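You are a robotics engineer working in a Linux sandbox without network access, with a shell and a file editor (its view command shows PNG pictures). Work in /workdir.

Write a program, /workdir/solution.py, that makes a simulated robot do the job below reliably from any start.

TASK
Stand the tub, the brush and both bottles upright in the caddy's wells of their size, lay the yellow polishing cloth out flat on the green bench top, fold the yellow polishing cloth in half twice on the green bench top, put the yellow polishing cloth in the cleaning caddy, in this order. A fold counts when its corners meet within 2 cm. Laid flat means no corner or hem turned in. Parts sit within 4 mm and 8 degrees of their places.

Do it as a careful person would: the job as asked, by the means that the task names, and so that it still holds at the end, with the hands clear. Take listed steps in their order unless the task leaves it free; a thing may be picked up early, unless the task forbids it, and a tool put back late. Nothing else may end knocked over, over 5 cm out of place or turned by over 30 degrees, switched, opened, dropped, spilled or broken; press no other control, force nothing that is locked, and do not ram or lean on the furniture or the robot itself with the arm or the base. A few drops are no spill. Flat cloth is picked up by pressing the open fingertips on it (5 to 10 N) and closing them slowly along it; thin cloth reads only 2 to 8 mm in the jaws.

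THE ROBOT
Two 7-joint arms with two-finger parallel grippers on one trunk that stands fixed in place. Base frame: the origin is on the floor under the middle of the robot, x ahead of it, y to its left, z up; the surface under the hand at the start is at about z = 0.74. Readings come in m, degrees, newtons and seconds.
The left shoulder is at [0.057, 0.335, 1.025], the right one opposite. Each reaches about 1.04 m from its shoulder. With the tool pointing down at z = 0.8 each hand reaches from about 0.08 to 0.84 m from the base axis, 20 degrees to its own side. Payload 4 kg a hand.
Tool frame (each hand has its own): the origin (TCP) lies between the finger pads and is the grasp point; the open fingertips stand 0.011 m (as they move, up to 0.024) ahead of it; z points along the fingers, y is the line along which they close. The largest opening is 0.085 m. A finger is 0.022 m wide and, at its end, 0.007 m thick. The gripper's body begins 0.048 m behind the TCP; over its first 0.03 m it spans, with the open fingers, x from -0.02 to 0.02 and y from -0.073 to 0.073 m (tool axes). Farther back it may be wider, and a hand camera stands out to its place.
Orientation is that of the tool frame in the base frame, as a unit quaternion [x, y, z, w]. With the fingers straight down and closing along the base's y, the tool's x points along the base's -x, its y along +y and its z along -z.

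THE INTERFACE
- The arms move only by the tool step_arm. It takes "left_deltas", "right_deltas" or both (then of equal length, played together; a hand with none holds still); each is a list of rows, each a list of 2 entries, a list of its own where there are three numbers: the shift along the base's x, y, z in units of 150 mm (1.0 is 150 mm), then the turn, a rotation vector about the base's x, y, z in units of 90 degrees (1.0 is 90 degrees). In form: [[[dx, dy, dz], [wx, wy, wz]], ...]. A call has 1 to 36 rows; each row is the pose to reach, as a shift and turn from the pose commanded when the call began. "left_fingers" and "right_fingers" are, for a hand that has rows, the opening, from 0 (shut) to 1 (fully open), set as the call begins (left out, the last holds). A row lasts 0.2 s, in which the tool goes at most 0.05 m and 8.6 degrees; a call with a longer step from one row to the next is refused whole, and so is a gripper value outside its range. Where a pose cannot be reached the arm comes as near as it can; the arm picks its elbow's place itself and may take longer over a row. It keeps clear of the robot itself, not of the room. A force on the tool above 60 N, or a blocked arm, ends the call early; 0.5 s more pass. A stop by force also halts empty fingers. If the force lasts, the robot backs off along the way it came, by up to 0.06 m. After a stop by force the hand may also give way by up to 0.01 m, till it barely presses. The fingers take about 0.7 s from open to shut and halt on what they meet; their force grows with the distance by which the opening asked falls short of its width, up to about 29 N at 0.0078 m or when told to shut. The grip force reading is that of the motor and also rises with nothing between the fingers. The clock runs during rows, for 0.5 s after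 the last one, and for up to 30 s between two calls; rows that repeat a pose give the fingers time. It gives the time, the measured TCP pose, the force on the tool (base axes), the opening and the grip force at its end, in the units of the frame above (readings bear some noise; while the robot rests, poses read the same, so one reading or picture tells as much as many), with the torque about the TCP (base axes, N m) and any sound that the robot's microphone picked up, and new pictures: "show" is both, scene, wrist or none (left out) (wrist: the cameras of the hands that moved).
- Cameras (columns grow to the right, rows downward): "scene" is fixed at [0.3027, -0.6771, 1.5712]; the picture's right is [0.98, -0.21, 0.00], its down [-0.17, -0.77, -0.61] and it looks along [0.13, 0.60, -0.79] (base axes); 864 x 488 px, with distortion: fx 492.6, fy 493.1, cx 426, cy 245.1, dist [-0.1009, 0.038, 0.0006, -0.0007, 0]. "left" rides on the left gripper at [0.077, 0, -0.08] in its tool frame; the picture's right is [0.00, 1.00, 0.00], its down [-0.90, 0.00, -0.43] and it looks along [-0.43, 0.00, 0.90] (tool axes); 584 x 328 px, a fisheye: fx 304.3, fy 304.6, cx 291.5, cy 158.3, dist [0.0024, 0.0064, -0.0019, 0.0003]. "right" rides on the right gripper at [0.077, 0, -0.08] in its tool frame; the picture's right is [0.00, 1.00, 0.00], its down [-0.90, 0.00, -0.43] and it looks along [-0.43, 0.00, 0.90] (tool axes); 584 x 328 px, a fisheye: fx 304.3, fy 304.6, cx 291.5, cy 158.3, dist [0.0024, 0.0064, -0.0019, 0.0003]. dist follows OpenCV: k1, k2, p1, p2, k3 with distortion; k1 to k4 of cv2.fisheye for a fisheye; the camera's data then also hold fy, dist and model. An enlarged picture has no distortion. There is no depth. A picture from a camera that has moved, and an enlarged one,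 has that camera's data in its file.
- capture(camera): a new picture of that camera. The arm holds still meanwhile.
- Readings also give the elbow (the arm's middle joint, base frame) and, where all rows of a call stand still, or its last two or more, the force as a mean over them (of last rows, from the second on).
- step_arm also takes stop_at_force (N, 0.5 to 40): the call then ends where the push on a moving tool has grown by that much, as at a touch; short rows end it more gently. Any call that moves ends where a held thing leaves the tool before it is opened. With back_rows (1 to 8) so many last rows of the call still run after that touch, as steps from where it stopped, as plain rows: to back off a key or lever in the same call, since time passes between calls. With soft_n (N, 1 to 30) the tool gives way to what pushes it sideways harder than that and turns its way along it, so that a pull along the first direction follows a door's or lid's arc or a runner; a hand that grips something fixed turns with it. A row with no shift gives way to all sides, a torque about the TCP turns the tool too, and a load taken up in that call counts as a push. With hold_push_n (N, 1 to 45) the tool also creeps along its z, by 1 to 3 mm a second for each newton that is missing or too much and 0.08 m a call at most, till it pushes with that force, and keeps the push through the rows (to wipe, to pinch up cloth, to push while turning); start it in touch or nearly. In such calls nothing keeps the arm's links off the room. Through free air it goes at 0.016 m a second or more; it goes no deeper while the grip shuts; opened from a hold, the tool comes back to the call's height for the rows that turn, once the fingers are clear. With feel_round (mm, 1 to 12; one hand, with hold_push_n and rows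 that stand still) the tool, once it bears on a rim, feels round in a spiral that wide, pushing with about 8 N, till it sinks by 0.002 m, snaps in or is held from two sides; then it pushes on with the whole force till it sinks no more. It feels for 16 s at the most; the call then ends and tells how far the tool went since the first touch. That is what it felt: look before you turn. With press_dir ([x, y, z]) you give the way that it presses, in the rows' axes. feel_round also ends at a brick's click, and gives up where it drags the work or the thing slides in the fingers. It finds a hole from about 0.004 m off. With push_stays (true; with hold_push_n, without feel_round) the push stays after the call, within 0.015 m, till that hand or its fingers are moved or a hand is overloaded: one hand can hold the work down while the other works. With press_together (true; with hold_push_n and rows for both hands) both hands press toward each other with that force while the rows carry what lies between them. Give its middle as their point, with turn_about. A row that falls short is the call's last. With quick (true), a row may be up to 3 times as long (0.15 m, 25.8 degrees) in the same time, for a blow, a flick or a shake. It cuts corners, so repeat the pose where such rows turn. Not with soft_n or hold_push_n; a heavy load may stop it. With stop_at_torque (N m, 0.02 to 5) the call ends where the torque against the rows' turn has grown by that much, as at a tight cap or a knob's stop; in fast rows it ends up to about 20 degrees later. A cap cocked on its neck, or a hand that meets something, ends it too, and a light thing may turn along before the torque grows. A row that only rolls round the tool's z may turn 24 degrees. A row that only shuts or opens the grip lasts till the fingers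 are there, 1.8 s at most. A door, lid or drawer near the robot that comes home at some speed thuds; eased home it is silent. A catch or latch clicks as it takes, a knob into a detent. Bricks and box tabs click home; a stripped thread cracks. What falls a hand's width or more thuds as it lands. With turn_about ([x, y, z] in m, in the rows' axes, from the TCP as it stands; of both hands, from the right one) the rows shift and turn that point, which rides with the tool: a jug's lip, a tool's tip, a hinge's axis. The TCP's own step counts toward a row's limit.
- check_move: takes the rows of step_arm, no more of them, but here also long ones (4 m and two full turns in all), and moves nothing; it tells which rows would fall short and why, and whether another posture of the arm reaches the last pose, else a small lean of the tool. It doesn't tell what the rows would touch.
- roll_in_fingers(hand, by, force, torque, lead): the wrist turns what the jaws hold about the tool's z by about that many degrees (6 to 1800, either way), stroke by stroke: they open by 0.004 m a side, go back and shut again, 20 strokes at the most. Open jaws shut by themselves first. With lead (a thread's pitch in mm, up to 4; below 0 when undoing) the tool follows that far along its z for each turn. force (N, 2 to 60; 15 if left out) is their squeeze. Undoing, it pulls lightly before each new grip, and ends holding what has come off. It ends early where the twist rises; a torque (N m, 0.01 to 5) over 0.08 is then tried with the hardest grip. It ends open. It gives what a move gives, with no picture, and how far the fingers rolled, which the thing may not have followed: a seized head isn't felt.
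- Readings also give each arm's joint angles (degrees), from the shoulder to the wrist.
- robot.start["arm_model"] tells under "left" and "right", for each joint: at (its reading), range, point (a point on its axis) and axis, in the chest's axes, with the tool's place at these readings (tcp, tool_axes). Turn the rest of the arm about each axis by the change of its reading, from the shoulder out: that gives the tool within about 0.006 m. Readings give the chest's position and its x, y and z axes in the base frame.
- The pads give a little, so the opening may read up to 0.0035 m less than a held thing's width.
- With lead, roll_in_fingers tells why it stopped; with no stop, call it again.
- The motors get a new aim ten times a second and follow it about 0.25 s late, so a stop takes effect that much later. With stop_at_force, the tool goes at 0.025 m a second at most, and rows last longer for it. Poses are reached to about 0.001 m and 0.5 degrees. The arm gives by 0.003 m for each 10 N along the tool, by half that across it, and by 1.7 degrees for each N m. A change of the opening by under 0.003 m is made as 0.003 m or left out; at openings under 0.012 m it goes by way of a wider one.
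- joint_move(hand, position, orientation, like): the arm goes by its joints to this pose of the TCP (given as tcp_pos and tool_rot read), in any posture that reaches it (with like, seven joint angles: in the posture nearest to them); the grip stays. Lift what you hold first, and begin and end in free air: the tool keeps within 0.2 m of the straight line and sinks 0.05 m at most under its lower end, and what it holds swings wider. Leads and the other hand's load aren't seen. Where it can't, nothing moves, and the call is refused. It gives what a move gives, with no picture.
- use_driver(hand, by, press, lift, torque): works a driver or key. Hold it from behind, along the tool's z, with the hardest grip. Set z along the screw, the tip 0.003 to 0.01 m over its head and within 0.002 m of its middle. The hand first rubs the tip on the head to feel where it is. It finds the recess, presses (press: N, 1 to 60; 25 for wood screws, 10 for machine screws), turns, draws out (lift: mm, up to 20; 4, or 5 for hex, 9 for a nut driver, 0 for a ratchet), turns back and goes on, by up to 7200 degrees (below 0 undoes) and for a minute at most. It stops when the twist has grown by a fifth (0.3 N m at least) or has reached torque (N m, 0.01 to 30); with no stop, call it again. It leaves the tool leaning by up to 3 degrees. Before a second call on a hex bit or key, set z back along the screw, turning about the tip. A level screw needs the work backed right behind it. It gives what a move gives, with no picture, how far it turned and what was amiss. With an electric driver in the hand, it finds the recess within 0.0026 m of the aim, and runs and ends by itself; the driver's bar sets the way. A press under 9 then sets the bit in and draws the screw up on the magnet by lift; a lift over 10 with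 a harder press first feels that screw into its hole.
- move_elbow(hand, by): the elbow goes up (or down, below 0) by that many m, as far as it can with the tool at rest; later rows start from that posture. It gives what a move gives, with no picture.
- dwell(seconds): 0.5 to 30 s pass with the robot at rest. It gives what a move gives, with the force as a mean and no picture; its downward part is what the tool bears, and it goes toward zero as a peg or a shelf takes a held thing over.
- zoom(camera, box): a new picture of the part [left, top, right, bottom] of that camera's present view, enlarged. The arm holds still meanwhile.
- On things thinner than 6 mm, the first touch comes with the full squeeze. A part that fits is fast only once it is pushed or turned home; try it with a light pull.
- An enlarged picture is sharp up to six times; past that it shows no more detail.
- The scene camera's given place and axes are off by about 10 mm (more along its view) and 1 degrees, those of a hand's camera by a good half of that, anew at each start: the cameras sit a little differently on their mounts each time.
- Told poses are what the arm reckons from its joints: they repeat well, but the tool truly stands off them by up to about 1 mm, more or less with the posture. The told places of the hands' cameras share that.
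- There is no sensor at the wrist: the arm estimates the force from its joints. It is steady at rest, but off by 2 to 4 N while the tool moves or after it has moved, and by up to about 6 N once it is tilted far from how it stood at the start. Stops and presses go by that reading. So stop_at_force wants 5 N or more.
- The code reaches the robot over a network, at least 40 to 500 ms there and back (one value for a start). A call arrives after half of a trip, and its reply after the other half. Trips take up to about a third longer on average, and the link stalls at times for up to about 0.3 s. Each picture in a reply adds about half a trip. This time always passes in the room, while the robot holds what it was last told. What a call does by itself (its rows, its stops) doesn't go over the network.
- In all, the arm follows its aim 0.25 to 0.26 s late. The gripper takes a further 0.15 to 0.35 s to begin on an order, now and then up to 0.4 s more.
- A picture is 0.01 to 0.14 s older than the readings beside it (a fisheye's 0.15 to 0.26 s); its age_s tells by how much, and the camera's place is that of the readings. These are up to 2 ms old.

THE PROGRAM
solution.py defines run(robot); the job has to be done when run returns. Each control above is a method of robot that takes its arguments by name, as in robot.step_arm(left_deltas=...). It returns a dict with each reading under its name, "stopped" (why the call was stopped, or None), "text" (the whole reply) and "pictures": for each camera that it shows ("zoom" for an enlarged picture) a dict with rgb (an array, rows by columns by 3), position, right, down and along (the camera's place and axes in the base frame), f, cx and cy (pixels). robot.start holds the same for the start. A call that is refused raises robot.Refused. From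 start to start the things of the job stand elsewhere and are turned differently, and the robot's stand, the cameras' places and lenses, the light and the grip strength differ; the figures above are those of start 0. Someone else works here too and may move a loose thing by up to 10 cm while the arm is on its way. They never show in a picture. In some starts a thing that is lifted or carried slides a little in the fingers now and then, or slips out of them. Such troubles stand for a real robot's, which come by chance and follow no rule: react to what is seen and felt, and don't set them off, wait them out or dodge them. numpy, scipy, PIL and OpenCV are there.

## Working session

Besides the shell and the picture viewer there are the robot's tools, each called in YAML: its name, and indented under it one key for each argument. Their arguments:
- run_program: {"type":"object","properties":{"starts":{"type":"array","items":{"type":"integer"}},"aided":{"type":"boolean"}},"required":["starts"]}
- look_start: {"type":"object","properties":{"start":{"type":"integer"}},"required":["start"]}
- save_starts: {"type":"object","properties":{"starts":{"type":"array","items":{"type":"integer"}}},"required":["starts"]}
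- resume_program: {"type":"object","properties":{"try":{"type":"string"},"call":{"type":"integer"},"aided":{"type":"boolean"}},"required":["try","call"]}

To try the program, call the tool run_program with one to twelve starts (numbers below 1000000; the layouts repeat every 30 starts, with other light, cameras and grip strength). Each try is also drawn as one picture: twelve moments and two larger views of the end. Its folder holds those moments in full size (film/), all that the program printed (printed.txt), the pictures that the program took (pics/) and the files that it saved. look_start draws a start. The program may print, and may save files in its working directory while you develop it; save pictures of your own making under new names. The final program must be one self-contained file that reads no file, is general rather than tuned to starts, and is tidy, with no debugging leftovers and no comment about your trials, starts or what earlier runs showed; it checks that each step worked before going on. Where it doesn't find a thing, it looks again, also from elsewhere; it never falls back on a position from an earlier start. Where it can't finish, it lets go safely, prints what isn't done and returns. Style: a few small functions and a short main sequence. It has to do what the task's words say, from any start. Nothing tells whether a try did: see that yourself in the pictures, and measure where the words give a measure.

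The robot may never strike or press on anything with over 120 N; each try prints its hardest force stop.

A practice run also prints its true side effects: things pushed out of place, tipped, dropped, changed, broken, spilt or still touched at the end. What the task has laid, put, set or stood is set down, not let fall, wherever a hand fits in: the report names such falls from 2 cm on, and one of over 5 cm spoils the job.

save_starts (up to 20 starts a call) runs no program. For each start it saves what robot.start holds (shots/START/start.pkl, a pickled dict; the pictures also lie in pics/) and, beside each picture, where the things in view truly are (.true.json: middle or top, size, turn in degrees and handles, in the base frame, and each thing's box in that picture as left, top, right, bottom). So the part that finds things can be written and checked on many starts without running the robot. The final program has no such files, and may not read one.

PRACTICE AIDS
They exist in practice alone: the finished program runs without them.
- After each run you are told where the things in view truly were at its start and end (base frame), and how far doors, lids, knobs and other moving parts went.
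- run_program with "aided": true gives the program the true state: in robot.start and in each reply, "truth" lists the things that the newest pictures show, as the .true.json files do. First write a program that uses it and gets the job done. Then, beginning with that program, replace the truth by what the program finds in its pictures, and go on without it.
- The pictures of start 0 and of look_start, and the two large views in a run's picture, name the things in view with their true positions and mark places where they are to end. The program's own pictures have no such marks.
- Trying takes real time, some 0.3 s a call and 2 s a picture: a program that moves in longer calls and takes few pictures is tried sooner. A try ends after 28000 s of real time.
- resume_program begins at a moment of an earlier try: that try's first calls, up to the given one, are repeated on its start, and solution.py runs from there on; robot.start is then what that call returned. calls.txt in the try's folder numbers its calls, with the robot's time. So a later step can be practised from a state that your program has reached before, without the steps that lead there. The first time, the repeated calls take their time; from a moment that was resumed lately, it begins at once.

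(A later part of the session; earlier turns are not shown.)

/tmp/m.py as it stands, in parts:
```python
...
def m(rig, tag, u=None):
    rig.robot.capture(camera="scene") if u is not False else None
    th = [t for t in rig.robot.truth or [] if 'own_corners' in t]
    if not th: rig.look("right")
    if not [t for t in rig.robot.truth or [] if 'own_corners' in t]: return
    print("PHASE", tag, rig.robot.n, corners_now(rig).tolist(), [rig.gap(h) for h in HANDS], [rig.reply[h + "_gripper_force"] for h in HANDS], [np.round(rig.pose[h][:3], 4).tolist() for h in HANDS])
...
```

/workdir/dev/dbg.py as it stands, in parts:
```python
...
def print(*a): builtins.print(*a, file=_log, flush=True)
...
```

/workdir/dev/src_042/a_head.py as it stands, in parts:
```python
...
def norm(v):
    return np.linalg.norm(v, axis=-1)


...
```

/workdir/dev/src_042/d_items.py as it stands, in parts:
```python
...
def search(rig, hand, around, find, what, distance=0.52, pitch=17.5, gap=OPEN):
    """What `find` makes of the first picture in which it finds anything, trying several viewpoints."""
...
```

```bash
cd /workdir && cat > dev/t_f4.py <<'EOF'
# flip pinch: right hand's place relative to both plies' corners, gaps, and what came of it
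import re,glob,sys,numpy as np
rows=[]
for r in sys.argv[1:]:
  for d in sorted(glob.glob(f'/workdir/runs/{r}_start*')):
    T=open(d+'/log.txt').read(); m=re.search(r"\['pinch', '(flip|fold_again)'\]",T)
    if not m: continue
    pics=lambda s:[np.array(eval(x)) for x in re.findall(r"pic \d+ \w+ \[.*?\] (\[\[.*?\]\])",s)]
    C=pics(T[:m.start()])[-1]; rest=T[m.start():]
    a=C[0]+C[3]-C[1]-C[2]; a[2]=0; a/=np.linalg.norm(a); v=np.array([-a[1],a[0],0])
    L=re.findall(r"\['pinch', '(?:flip|fold_again)'\] s \| l \[(.*?)\] F\[.*?\] g([\d.]+)/(\d+).*\| r \[(.*?)\] F\[.*?\] g([\d.]+)/(\d+)",rest)
    H=np.array(L[1][3].split(),float); K=re.findall(r"\['carry', '(?:flip|fold_again)'\] s .*?g([\d.]+)/.*g([\d.]+)/",rest)
    mid=re.search(r"pic \d+ \w+ \['(?:flip|far_corner)'.*?\] (\[\[.*?\]\])",rest); end=re.search(r"pic \d+ \w+ \['search'.*?\] (\[\[.*?\]\])",rest)
    if not(mid and end and K): continue
    M=np.array(eval(mid[1])); E=np.array(eval(end[1])); b=(E[0]+E[3])/2
    rows.append((1000*(H-C[1])@a,f"{d.split('/')[-1]:14s} from c2 {1000*(H-C[2])@a:4.0f} v {1000*(H-C[1])@v:3.0f} gaps L {L[-2][1]:>4},{K[0][0]:>4} R {L[-2][4]:>4},{K[0][1]:>4} midz c2,c1 {np.int32(1000*(M[[2,1],2]-.74))} end a {np.int32(1000*(E[[2,1]]-b)@a)} v {np.int32(1000*(E[[2,1]]-b)@v)} z {np.int32(1000*(E[[2,1],2]-.74))} max {1000*max(np.linalg.norm(p-q) for p in E for q in E):.0f}"))
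for x,s in sorted(rows): print(f'{x:4.1f}',s)
EOF
python3 dev/t_f4.py 039 040 041 042 043
```

```text
 9.9 040_start11    from c2   16 v  10 gaps L 11.5,11.5 R  4.3, 3.6 midz c2,c1 [53 82] end a [2 1] v [1 0] z [14 11] max 14
11.2 043_start11    from c2   18 v  11 gaps L  4.3, 4.0 R  3.2, 3.2 midz c2,c1 [55 79] end a [11  6] v [11 12] z [14 10] max 20
12.1 039_start15    from c2   20 v  12 gaps L  8.1, 5.9 R  8.9, 8.5 midz c2,c1 [52 59] end a [3 8] v [8 5] z [15 17] max 20
12.3 041_start4     from c2   18 v  11 gaps L  5.3, 4.9 R  8.4, 8.4 midz c2,c1 [51 65] end a [-2  3] v [ 2 -1] z [15 12] max 14
12.5 039_start23    from c2   15 v  16 gaps L 10.9,10.5 R  8.4, 8.0 midz c2,c1 [56 63] end a [-7 -4] v [ -5 -10] z [15 14] max 19
12.8 041_start11    from c2   17 v  11 gaps L 11.2, 3.6 R 11.2,11.2 midz c2,c1 [50 59] end a [4 5] v [11  1] z [15 12] max 20
13.0 043_start3     from c2   17 v  15 gaps L  6.0, 5.3 R  8.9, 4.8 midz c2,c1 [52 58] end a [3 3] v [ 0 -1] z [17 15] max 17
13.4 039_start13    from c2   18 v  16 gaps L  7.7, 7.7 R 11.2,11.2 midz c2,c1 [14 66] end a [-4 -3] v [-3 -4] z [12 11] max 13
13.7 039_start11    from c2   17 v  12 gaps L 11.5,11.5 R  4.8, 4.3 midz c2,c1 [52 57] end a [0 1] v [ 1 -7] z [13 16] max 19
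13.8 041_start23    from c2   18 v  19 gaps L  8.0, 7.7 R  4.9, 4.6 midz c2,c1 [52 58] end a [-5 -3] v [-6 -9] z [15 15] max 18
13.8 041_start13    from c2   19 v  17 gaps L  5.9, 5.9 R  9.1, 4.9 midz c2,c1 [52 60] end a [-4 -3] v [-5 -5] z [15 13] max 16
13.8 040_start23    from c2   17 v  17 gaps L 10.1,10.1 R  3.2, 3.2 midz c2,c1 [60 72] end a [-4 -1] v [-3 -3] z [13  6] max 14
14.1 043_start24    from c2   19 v  11 gaps L  7.6, 6.4 R  6.8, 4.4 midz c2,c1 [53 59] end a [-5 -3] v [6 5] z [21 21] max 20
14.2 039_start4     from c2   20 v  11 gaps L  7.7, 6.3 R  4.9, 4.9 midz c2,c1 [53 58] end a [-4 -2] v [-1 -6] z [16 15] max 17
14.2 043_start23    from c2   17 v  17 gaps L 10.9,10.5 R  3.2, 3.2 midz c2,c1 [51 60] end a [3 0] v [ -6 -10] z [15  9] max 18
14.5 043_start13    from c2   19 v  16 gaps L  7.7, 4.9 R  5.6, 5.3 midz c2,c1 [52 57] end a [-3 -2] v [ 0 -5] z [18 17] max 17
14.6 042_start136   from c2   21 v  14 gaps L  4.8, 4.4 R  7.9, 3.5 midz c2,c1 [55 58] end a [18 19] v [ 1 -2] z [12 11] max 23
14.6 042_start123   from c2   16 v  17 gaps L 11.5,11.5 R  8.0, 3.2 midz c2,c1 [64 71] end a [ 0 -5] v [-1 -4] z [12  5] max 12
14.7 041_start15    from c2   19 v  14 gaps L 11.5,11.5 R  8.5, 8.5 midz c2,c1 [53 58] end a [-5 -4] v [ 2 -3] z [15 14] max 16
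14.8 043_start4     from c2   20 v  11 gaps L  6.3, 5.9 R  8.0, 7.7 midz c2,c1 [53 59] end a [8 8] v [8 3] z [19 18] max 21
14.9 043_start14    from c2   20 v  14 gaps L  5.6, 5.3 R 12.1,12.1 midz c2,c1 [ 8 66] end a [ 8 21] v [-3 -5] z [15 10] max 27
15.0 042_start122   from c2   20 v  15 gaps L  5.7, 5.7 R 10.4, 9.9 midz c2,c1 [51 60] end a [-2 -1] v [-2 -2] z [13 12] max 13
15.0 042_start139   from c2   21 v  15 gaps L  5.9, 5.2 R  9.6, 4.4 midz c2,c1 [54 59] end a [0 0] v [2 0] z [16 17] max 16
15.0 040_start15    from c2   21 v  13 gaps L  6.7, 5.6 R  5.6, 5.2 midz c2,c1 [52 57] end a [1 0] v [ 0 -5] z [15 14] max 15
15.0 039_start17    from c2   22 v  16 gaps L  7.3, 7.3 R  3.6, 3.6 midz c2,c1 [52 58] end a [-4 -1] v [ 0 -3] z [15 16] max 16
15.2 043_start16    from c2   20 v  15 gaps L  7.2, 6.8 R  7.6, 4.6 midz c2,c1 [52 59] end a [1 0] v [-3 -5] z [14 11] max 14
15.3 042_start138   from c2   19 v  16 gaps L  7.7, 7.7 R  9.9, 9.6 midz c2,c1 [ 7 58] end a [-7 -1] v [ 3 -2] z [11 15] max 15
15.4 040_start4     from c2   18 v  11 gaps L  5.9, 4.6 R  9.5, 9.1 midz c2,c1 [50 58] end a [-5  4] v [ 1 -1] z [15 15] max 16
15.5 043_start8     from c2   21 v  13 gaps L  6.0, 4.8 R  8.0, 8.0 midz c2,c1 [52 59] end a [-5 -2] v [ 1 -3] z [17 21] max 20
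15.5 040_start17    from c2   21 v  16 gaps L  6.7, 4.5 R  3.6, 3.6 midz c2,c1 [53 58] end a [-2  1] v [ 0 -2] z [14 16] max 16
15.5 041_start8     from c2   22 v  15 gaps L  6.8, 6.8 R  4.0, 4.0 midz c2,c1 [52 58] end a [2 1] v [-3 -3] z [14 12] max 14
15.6 041_start9     from c2   21 v  12 gaps L  6.3, 5.9 R 10.4,10.4 midz c2,c1 [49 65] end a [5 6] v [10  6] z [14 13] max 18
15.7 042_start134   from c2   18 v  13 gaps L  6.0, 4.4 R  4.0, 3.6 midz c2,c1 [52 57] end a [-1  3] v [0 0] z [12 13] max 13
15.7 040_start13    from c2   18 v  16 gaps L  8.4, 8.0 R 11.9,11.9 midz c2,c1 [56 66] end a [-5  0] v [-4 -5] z [10 10] max 12
15.8 042_start130   from c2   20 v  15 gaps L  5.2, 4.7 R  9.9, 9.6 midz c2,c1 [16 67] end a [-5  1] v [-2 -4] z [15 14] max 15
15.9 041_start7     from c2   20 v  13 gaps L  6.5, 4.8 R 10.8, 8.4 midz c2,c1 [52 60] end a [1 6] v [5 0] z [13 16] max 18
16.0 040_start8     from c2   21 v  14 gaps L  6.4, 4.4 R  4.0, 4.0 midz c2,c1 [53 59] end a [-3  1] v [-1 -4] z [13 15] max 16
16.1 042_start149   from c2   17 v  15 gaps L  8.1, 7.5 R  4.0, 3.6 midz c2,c1 [53 57] end a [-3  0] v [-1 -7] z [12 12] max 16
16.2 041_start17    from c2   22 v  16 gaps L  7.6, 7.3 R  3.9, 3.9 midz c2,c1 [51 56] end a [-4  0] v [ 0 -5] z [14 16] max 17
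16.2 040_start9     from c2   21 v  14 gaps L  7.8, 7.0 R  4.8, 4.1 midz c2,c1 [52 57] end a [-2  0] v [ 1 -2] z [14 15] max 15
16.3 040_start12    from c2   21 v  13 gaps L  7.5, 7.3 R 10.5,10.5 midz c2,c1 [15 59] end a [-12  -1] v [ 0 -2] z [18 16] max 22
16.4 041_start5     from c2   20 v  13 gaps L  6.4, 4.4 R 10.3, 9.7 midz c2,c1 [50 65] end a [-5  1] v [5 1] z [15 13] max 17
16.5 039_start5     from c2   21 v  13 gaps L  7.7, 7.3 R  3.5, 3.5 midz c2,c1 [52 58] end a [0 0] v [-4 -5] z [13 12] max 14
16.5 039_start9     from c2   21 v  13 gaps L  6.3, 5.9 R  8.1, 4.8 midz c2,c1 [51 56] end a [-3  0] v [4 1] z [15 16] max 16
16.5 039_start12    from c2   22 v  13 gaps L  6.7, 6.5 R  8.0, 4.0 midz c2,c1 [55 58] end a [-3  0] v [5 0] z [15 16] max 16
16.6 043_start9     from c2   20 v  13 gaps L  5.6, 5.2 R  8.1, 4.1 midz c2,c1 [53 58] end a [2 4] v [7 3] z [18 19] max 19
16.7 042_start145   from c2   20 v  12 gaps L  7.0, 4.1 R  8.5, 4.1 midz c2,c1 [52 59] end a [-9 -2] v [ 0 -6] z [15 17] max 19
16.8 041_start12    from c2   21 v  13 gaps L  5.5, 4.7 R  3.5, 3.5 midz c2,c1 [52 59] end a [-7 -2] v [ 1 -4] z [13 17] max 17
16.8 039_start7     from c2   19 v  14 gaps L  7.2, 6.7 R  4.3, 4.3 midz c2,c1 [54 58] end a [-5  0] v [0 0] z [15 17] max 17
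16.9 043_start17    from c2   21 v  16 gaps L  6.7, 4.5 R  7.6, 3.6 midz c2,c1 [51 58] end a [-2  0] v [ 0 -3] z [16 17] max 17
17.1 040_start7     from c2   19 v  13 gaps L  5.5, 5.5 R  6.0, 5.3 midz c2,c1 [53 59] end a [0 1] v [ 0 -4] z [17 16] max 17
17.1 042_start121   from c2   23 v  14 gaps L  7.2, 6.7 R  3.6, 2.9 midz c2,c1 [ 6 64] end a [-2  4] v [2 0] z [18 13] max 18
17.3 040_start5     from c2   20 v  14 gaps L  6.4, 4.4 R  7.7, 4.0 midz c2,c1 [52 60] end a [-7 -2] v [ 1 -5] z [13 14] max 20
17.3 042_start140   from c2   22 v  14 gaps L  6.5, 5.9 R  3.7, 3.7 midz c2,c1 [52 58] end a [-6 -1] v [ 2 -2] z [13 17] max 17
17.4 039_start8     from c2   20 v  13 gaps L  4.8, 4.4 R  4.0, 4.0 midz c2,c1 [52 56] end a [-3  0] v [ 0 -3] z [14 16] max 16
17.9 043_start10    from c2   23 v  17 gaps L  7.6, 7.2 R  4.0, 4.0 midz c2,c1 [53 57] end a [-8 -4] v [ 0 -3] z [16 19] max 18
19.0 041_start6     from c2   22 v  14 gaps L  8.3, 7.7 R  2.6, 2.6 midz c2,c1 [ 8 54] end a [-2  1] v [3 0] z [16 13] max 16
19.9 040_start6     from c2   21 v  15 gaps L  6.4, 6.1 R  5.1, 3.8 midz c2,c1 [51 53] end a [-1  0] v [ 2 -1] z [15 14] max 14
28.5 039_start6     from c2   15 v  12 gaps L 10.9,10.9 R  3.2, 2.9 midz c2,c1 [18 40] end a [-98  -2] v [ 71 -19] z [10  5] max 132
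```

```bash
cd /workdir && grep -B8 -A2 "a pinch took no cloth" runs/043_start14/log.txt | cut -c1-250; grep -A6 "RESULT after 0" runs/043_start4/log.txt | cut -c1-250;  grep -A6 "RESULT after 1 4 " runs/043_start14/log.txt | cut -c1-250; grep -B3 -A1 "out of reach, app" runs/043_start17/log.txt | cut -c1-330; grep -h "'stretch'" runs/043_start*/log.txt | python3 -c "
import sys,re,numpy as np
o=[]
for l in sys.stdin:
    p=[np.array(x.split(),float) for x in re.findall(r'[lr] \[(.*?)\]',l)]; o.append(int(1000*np.linalg.norm(p[0]-p[1])))
print(o)"
```

```text
#8 pic 2 right ['search', 'survey'] [[0.462, -0.36, 0.741], [0.472, -0.266, 0.741], [0.305, -0.354, 0.741], [0.391, -0.463, 0.741]] 0.803 0.25
RESULT after 0 2 [171 223 218  49] [24 30 21 19] TRUE open 0.25 top 0.803 edges [125, 94, 188, 138] diag [157, 213] z [0, 0, 0, 0]
#9 38s t=32.2 ['pinch', 'shake_out'] s | l [ 0.2974 -0.3519  0.7711] F[-0.2,-1.7,2.0] g40.5/0 q[71,73,-21,34,35,74,-95] | r [ 0.4009 -0.4518  0.7698] F[-0.9,0.0,-0.2] g39.9/0 q[-21,35,-1,123,1,22,-24]
#10 44s t=33.9 ['pinch', 'shake_out'] s | l [ 0.3106 -0.3382  0.7688] F[0.7,-1.0,1.8] g40.5/0 q[70,73,-21,35,34,74,-93] | r [ 0.4004 -0.4328  0.7672] F[0.5,-0.6,-0.2] g39.9/0 q[-18,35,-1,124,1,21,-26]
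#11 50s t=35.6 ['pinch', 'shake_out'] s | l [ 0.3101 -0.3389  0.765 ] F[0.6,-0.8,5.7] g40.8/0 q[70,73,-21,35,34,74,-93] | r [ 0.4003 -0.4329  0.7641] F[-1.5,0.9,7.6] g40.5/0 q[-18,35,-1,124,1,20,-26]
#12 68s t=41.5 ['pinch', 'shake_out'] s | l [ 0.3101 -0.3398  0.7672] F[0.9,-0.2,6.9] g0.0/12 q[70,73,-21,35,34,74,-94] | r [ 0.4003 -0.4332  0.7658] F[-2.6,-1.1,6.9] g2.4/8 q[-18,35,-1,124,1,21,-26]
#13 72s t=42.5 ['pinch', 'shake_out'] s | l [ 0.3102 -0.3378  0.7742] F[-0.3,-0.4,0.7] g0.0/13 q[70,72,-21,35,34,75,-93] | r [ 0.3995 -0.4329  0.7742] F[0.0,-0.1,-0.9] g2.4/8 q[-18,34,-1,124,1,22,-26]
RESULT   pinched [0.0, 0.0024]
Trying again: a pinch took no cloth
#14 78s t=44.4 ['let_go', 'stow_cloth'] s | l [ 0.3098 -0.3386  0.7751] F[-0.2,-0.5,1.6] g39.9/0 q[70,72,-21,35,34,75,-93] | r [ 0.3996 -0.4329  0.7742] F[0.2,0.0,-0.9] g40.5/0 q[-18,34,-1,124,1,22,-26]
#15 82s t=46.5 ['rise', 'survey'] s | l [ 0.3094 -0.3361  0.9528] F[1.3,-0.7,1.4] g39.9/0 q[70,58,-20,34,32,83,-90] | r [ 0.3994 -0.432   0.954 ] F[-1.2,-0.4,-1.2] g40.5/0 q[-18,12,-1,111,0,57,-25]
RESULT after 0 2 [169 223 219  47] [24 29 23 19] TRUE open 0.25 top 0.803 edges [125, 94, 188, 138] diag [157, 213] z [0, 0, 0, 0]
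#9 35s t=30.2 ['pinch', 'shake_out'] s | l [ 0.3066 -0.3557  0.7702] F[2.0,0.2,0.8] g40.3/0 q[62,74,-36,34,36,72,-1] | r [ 0.3983 -0.4532  0.7691] F[-0.5,-0.7,0.9] g39.5/0 q[-21,35,-1,122,2,23,-25]
#10 41s t=31.6 ['pinch', 'shake_out'] s | l [ 0.3174 -0.3414  0.7679] F[2.2,0.4,1.4] g40.3/0 q[60,74,-36,35,35,73,1] | r [ 0.3984 -0.4364  0.7678] F[-1.6,-0.6,2.1] g39.5/0 q[-18,35,0,124,1,22,-27]
#11 46s t=33.0 ['pinch', 'shake_out'] s | l [ 0.3177 -0.3422  0.7641] F[0.8,0.1,6.6] g40.9/1 q[60,75,-36,34,35,73,1] | r [ 0.3985 -0.4364  0.764 ] F[-1.0,-0.2,4.5] g39.9/0 q[-18,36,-1,124,1,21,-26]
#12 51s t=34.5 ['pinch', 'shake_out'] s | l [ 0.3188 -0.3429  0.7668] F[2.9,-0.6,7.7] g2.1/33 q[60,74,-36,35,35,73,1] | r [ 0.3995 -0.4357  0.7653] F[-0.3,1.5,7.3] g2.1/33 q[-18,35,-1,124,1,21,-26]
#13 54s t=35.3 ['pinch', 'shake_out'] s | l [ 0.317  -0.3419  0.7731] F[3.3,-0.7,0.4] g2.1/33 q[60,74,-36,34,34,74,1] | r [ 0.3983 -0.4356  0.7753] F[-0.4,0.5,0.0] g2.1/33 q[-18,34,-1,124,1,23,-26]
RESULT   pinched [0.0021, 0.0021]
RESULT after 1 4 [ 52 199 230 157] [19 35 17 18] TRUE open 0.25 top 0.799 edges [122, 94, 188, 147] diag [159, 211] z [0, 0, 0, 0]
#23 109s t=69.4 ['pinch', 'shake_out'] s | l [ 0.3006 -0.3428  0.7701] F[0.1,-0.1,1.2] g39.9/0 q[66,72,-24,36,28,72,-77] | r [ 0.4054 -0.4482  0.7695] F[-1.4,1.0,0.8] g40.5/0 q[-19,35,1,122,-2,23,-12]
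#24 113s t=71.1 ['pinch', 'shake_out'] s | l [ 0.3147 -0.3312  0.768 ] F[-0.6,-1.3,1.1] g39.9/0 q[64,73,-24,35,28,74,-75] | r [ 0.4022 -0.431   0.7662] F[-1.3,-1.2,1.0] g40.5/0 q[-16,35,1,124,-2,21,-14]
#25 117s t=72.8 ['pinch', 'shake_out'] s | l [ 0.3147 -0.3321  0.7644] F[-0.2,0.2,6.5] g40.5/2 q[64,73,-24,34,28,74,-75] | r [ 0.4024 -0.4311  0.7638] F[-1.7,0.6,6.0] g40.8/0 q[-16,36,1,124,-2,21,-14]
#26 122s t=74.5 ['pinch', 'shake_out'] s | l [ 0.3153 -0.3323  0.7663] F[0.4,1.9,7.9] g2.7/20 q[64,73,-24,35,28,74,-75] | r [ 0.4032 -0.4315  0.7656] F[-2.1,-2.5,8.3] g2.4/20 q[-16,35,1,124,-2,21,-14]
#27 125s t=75.5 ['pinch', 'shake_out'] s | l [ 0.3146 -0.331   0.7729] F[0.5,0.3,1.6] g2.7/19 q[64,72,-24,35,28,75,-75] | r [ 0.402  -0.4308  0.7744] F[-0.9,-1.9,0.5] g2.4/20 q[-16,34,2,123,-2,23,-14]
RESULT   pinched [0.0027, 0.0024]
RESULT   pinched [0.0025]
#108 703s t=311.6 ['trail', 'fetch'] s | r [ 0.4497 -0.5001  1.0437] F[-1.1,0.0,2.2] g39.5/0 q[-35,18,-15,87,4,76,19]
#109 720s t=316.7 ['trail', 'fetch'] s | l [0.4459 0.0847 1.2446] F[1.9,1.3,-0.4] g2.5/10 q[34,25,4,37,-2,118,59]
   TEXT ['left hand out of reach, approached as far as the arm can: row 17 (row 17: joint 6 at its end (1 is at the shoulder); short by 0.02 m and 0.0 degrees)']
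Trying again: a pose was out of reach
[211, 238, 209, 239, 213, 243, 217, 244, 211, 240, 210, 238, 208, 239, 265, 255, 211, 240, 218, 245, 211, 241, 210, 240, 274, 263, 218, 245, 214, 240, 212, 241]
```

```bash
cd /workdir && ls && ls src dev && wc -l src/*.py && cat src/a_head.py src/c_rig.py
```

```text
__pycache__
dev
layouts.txt
pics
runs
shots
solution.py
src
start0
dev:
aft.py
base.py
base2.py
base3.py
build.sh
colstat.py
common.py
corners.py
crop.py
dbg.py
e1.py
e10.py
e11.py
e12.py
e13.py
e14.py
e15.py
e16.py
e17.py
e18.py
e19.py
e2.py
e20.py
e21.py
e22.py
e23.py
e24.py
e25.py
e26.py
e27.py
e28.py
e3.py
e4.py
e5.py
e6.py
e7.py
e8.py
e9.py
exp.py
grips.py
known.py
labels.py
lib.py
lib13.py
mock.py
mounts014.pkl
phs.py
res.sh
sheet.py
src_027
src_028
src_029
src_041
src_042
t2.py
t3.py
t_aim.py
t_aim2.py
t_cal.py
t_cloth.py
t_cn.py
t_exp.py
t_f2.py
t_f3.py
t_f4.py
t_fl.py
t_g.py
t_item.py
t_mock.py
t_off.py
t_pairs.py
t_ph.py
t_port.py
t_q7.py
t_rad.py
t_run.py
t_sp.py
t_st.py
t_tr.py
top.py
x43.py

src:
a_head.py
b_pic.py
c_rig.py
d_items.py
e_outline.py
f_cloth.py
z_main.py
   75 src/a_head.py
  218 src/b_pic.py
  136 src/c_rig.py
  142 src/d_items.py
   76 src/e_outline.py
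  350 src/f_cloth.py
   19 src/z_main.py
 1016 total
"""Stow four items in the caddy's wells, then spread, fold and stow the polishing cloth."""
from contextlib import suppress
from functools import cached_property
from itertools import combinations, product
from typing import NamedTuple

import cv2
import numpy as np
from scipy.ndimage import gaussian_filter1d, minimum_filter1d
from scipy.optimize import least_squares
from scipy.spatial.transform import Rotation


class Item(NamedTuple):
    name: str
    radius: float
    height: float
    body: float         # height of the coloured part
    well: float         # place of its well along the caddy's row


TUB = Item("tub", 0.0216, 0.072, 0.072, 0.0755)
SPRAY = Item("spray bottle", 0.0162, 0.096, 0.072, 0.0115)
BRUSH = Item("brush", 0.0121, 0.073, 0.042, -0.0425)
DROPPER = Item("dropper bottle", 0.0097, 0.070, 0.046, -0.0885)
ITEMS = (TUB, DROPPER, BRUSH, SPRAY)  # the tallest goes last, so that it is in no one's way

BENCH = 0.74                    # height of the bench top
FLOOR = BENCH + 0.004           # floor of the tray, the wells and the compartment
RIM = BENCH + 0.028             # top of the caddy
CADDY = np.array([0.216, 0.292])  # along and across the row of wells
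COMPARTMENT = np.array([0, 0.034])  # its middle, from the caddy's
PLAY = 0.0011                   # by which a well's radius exceeds its item's
SIDE = 0.31                     # of the square cloth
COLOURS = {"bench": (143, 165, 125), "grey": (105, 98, 90), "wood": (150, 115, 85), "cloth": (215, 165, 55),
           TUB.name: (78, 115, 80), SPRAY.name: (70, 92, 115), BRUSH.name: (142, 66, 54), DROPPER.name: (180, 106, 46)}

HANDS = ("left", "right")
SIDES = {"left": 1, "right": -1}
OTHER = {"left": "right", "right": "left"}
SHOULDER = {"left": np.array([0.057, 0.335, 1.025]), "right": np.array([0.057, -0.335, 1.025])}
OPEN = 0.085                    # largest opening of the jaws
TIP = 0.024                     # from the TCP to the shut fingertips


class Trouble(Exception):
    """A step did not work."""


# ---------------------------------------------------------------- plane geometry

def unit(degrees):
    return np.array([np.cos(np.radians(degrees)), np.sin(np.radians(degrees))])


def azimuth(v):
    return np.degrees(np.arctan2(v[1], v[0]))


def norm(v):
    return np.linalg.norm(v, axis=-1)


def direction(v):
    return v / norm(v)[..., None]


def across(v):
    return np.array([-v[1], v[0]])


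def nearest(angle, to, period=180):
    return (angle - to + period / 2) % period - period / 2 + to


# ---------------------------------------------------------------- arms
# A pose is [x, y, z, heading, pitch, roll] of the shut fingertips, in m and degrees. The heading is
# the azimuth of the camera's side; pitch leans the fingers toward it, roll to the left of it.

UP = np.array([0, 0, 1.0, 0, 0, 0])
DOWN = Rotation.from_euler("x", np.pi)
ELBOW_OUT = [-15, 35, -40, 90, 25, 70, 0]
PARK = {"left": np.array([0.45, 0.5, 1.02, 0, 0, 0]), "right": np.array([0.45, -0.5, 1.02, 0, 0, 0])}


def pose(xy, z, heading=0.0, pitch=0.0, roll=0.0):
    return np.array([*xy, z, heading, pitch, roll], float)


def rotation(q):
    return Rotation.from_euler("ZXY", [q[3], q[5], -q[4]], degrees=True) * DOWN


def tcp(q):
    return q[:3] - rotation(q).apply([0, 0, TIP])


def leaned(q, lean):
    """The pose with its fingers leaned further by a horizontal vector, in degrees."""
    return q + [0, 0, 0, 0, np.dot(lean, unit(q[3])), np.dot(lean, unit(q[3] + 90))]


def in_reach(hand, q):
    wrist = q[:3] - rotation(q).apply([0, 0, 0.3335])
    return 0.27 <= norm(wrist - SHOULDER[hand]) <= 0.708


def easy_heading(hand, xy):
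    """The heading at which the wrist's last joint is in the middle of its range."""
    return azimuth(xy - SHOULDER[hand][:2]) - 25 * SIDES[hand]


LEANS = sorted(np.arange(-45, 45.1, 0.5), key=abs)


def reachable(hand, q, level=False):
    """The pose, leaned as little as the arm needs; with level, both fingertips stay equally high."""
    along = unit(q[3]) if level else direction(q[:2] - SHOULDER[hand][:2])
    return next((t for t in (leaned(q, a * along) for a in LEANS) if in_reach(hand, t)), q)


def viewpoint(hand, xy, distance, heading=0.0, pitch=17.5):
    """A pose from which the hand's camera sees a place on the bench, clear of the fingers."""
    for lean in LEANS:
        q = leaned(pose((0, 0), 0, heading, pitch), lean * direction(xy - SHOULDER[hand][:2]))
        q[:3] = np.r_[xy, BENCH] - rotation(q).apply(distance * np.array([-0.3, 0, 0.954]) + [0.077, 0, -0.08 - TIP])
        if in_reach(hand, q):
            break
    return q


class Rig:
    """The robot, moved through poses, and what it knows of the bench."""

    def __init__(self, robot):
        self.robot = robot
        self.pose = {hand: np.zeros(6) for hand in HANDS}
        self.mount = {hand: np.zeros(6) for hand in HANDS}
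        self.picture = self.caddy = None
        self.spot = np.array([0.49, -0.2])  # middle of the free place for the cloth
        self.drawn = 1                      # 1 or -1: the cloth was last drawn away from the robot or toward it
        self.note(robot.start)

    def note(self, reply):
        self.reply = reply
        for hand in HANDS:
            turn = Rotation.from_quat(reply[hand + "_tool_rot"])
            heading, roll, pitch = (turn * DOWN).as_euler("ZXY", degrees=True)
            tip = reply[hand + "_tcp_pos"] + turn.apply([0, 0, TIP])
            self.pose[hand] = np.array([*tip, nearest(heading, self.pose[hand][3], 360), -pitch, roll])

    def gap(self, hand):
        return self.reply[hand + "_finger_gap"]

    def pace(self, ways, step):
        """Evenly paced poses along each hand's way, as many for each hand."""
        ways = {hand: np.vstack([self.pose[hand], way]) for hand, way in ways.items()}
        legs = np.diff(list(ways.values()), axis=1)
        counts = np.ceil(np.maximum(norm(legs[..., :3]) / step, norm(legs[..., 3:]) / 5.5).max(axis=0) + 1e-6)
        return {hand: [q for a, b, n in zip(way, way[1:], counts) for q in np.linspace(a, b, int(n) + 1)[1:]] for hand, way in ways.items()}

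    def move(self, ways, gap=None, step=0.04, wait=0, **options):
        """Take hands through their poses together. Tells whether a move with stop_at_force met something."""
        ways = {hand: [q if np.array_equal(q, self.pose[hand]) else reachable(hand, q) for q in way] for hand, way in self.pace(ways, step).items()}
        rows = {hand: way + way[-1:] * wait for hand, way in self.pace(ways, 0.046).items()}
        for first in range(0, len(next(iter(rows.values()))), 36):
            for hand, way in rows.items():
                start, part = self.pose[hand], way[first:first + 36]
                turns = [(rotation(q) * rotation(start).inv()).as_rotvec() / (np.pi / 2) for q in part]
                options[hand + "_deltas"] = [[list((tcp(q) - tcp(start)) / 0.15), list(w)] for q, w in zip(part, turns)]
                if gap is not None:
                    options[hand + "_fingers"] = min(gap / OPEN, 1.0)
                self.pose[hand] = part[-1]
            self.note(self.robot.step_arm(**options))
            if self.reply["stopped"] and "stop_at_force" in options:
                return True
            if self.reply["stopped"] or "out of reach" in self.reply["text"]:
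                raise Trouble(self.reply["stopped"] or "a pose was out of reach")
        return False

    def shift(self, hands, by=(0, 0, 0), **options):
        return self.move({hand: self.pose[hand] + [*by, 0, 0, 0] for hand in hands}, **options)

    def rise(self, hands=HANDS, z=0.93):
        low = [hand for hand in hands if self.pose[hand][2] < z - 0.005]
        if low:
            self.move({hand: self.pose[hand] + (z - self.pose[hand][2]) * UP for hand in low})

    def swing(self, hand, q):
        """Go to a pose in free air by the joints, which unwinds the arm's posture."""
        self.rise([hand])
        try:
            reply = self.robot.joint_move(hand=hand, position=list(tcp(q)), orientation=list(rotation(q).as_quat()), like=ELBOW_OUT)
        except self.robot.Refused:
            return self.move({hand: q})
        self.pose[hand] = q
        self.note(reply)

    def park(self, hand):
        if norm(self.pose[hand][:3] - PARK[hand][:3]) > 0.02:
            self.swing(hand, PARK[hand])

    def look(self, hand, q=None, wait=1, **options):
        """The picture of the hand's camera, from that pose if one is given."""
        if q is not None:
            with suppress(Trouble):
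                self.move({hand: q}, wait=wait, **options)
        self.picture = Picture(self.robot.capture(camera=hand)["pictures"][hand], self.mount[hand], self.gap(hand))
        return self.picture
```

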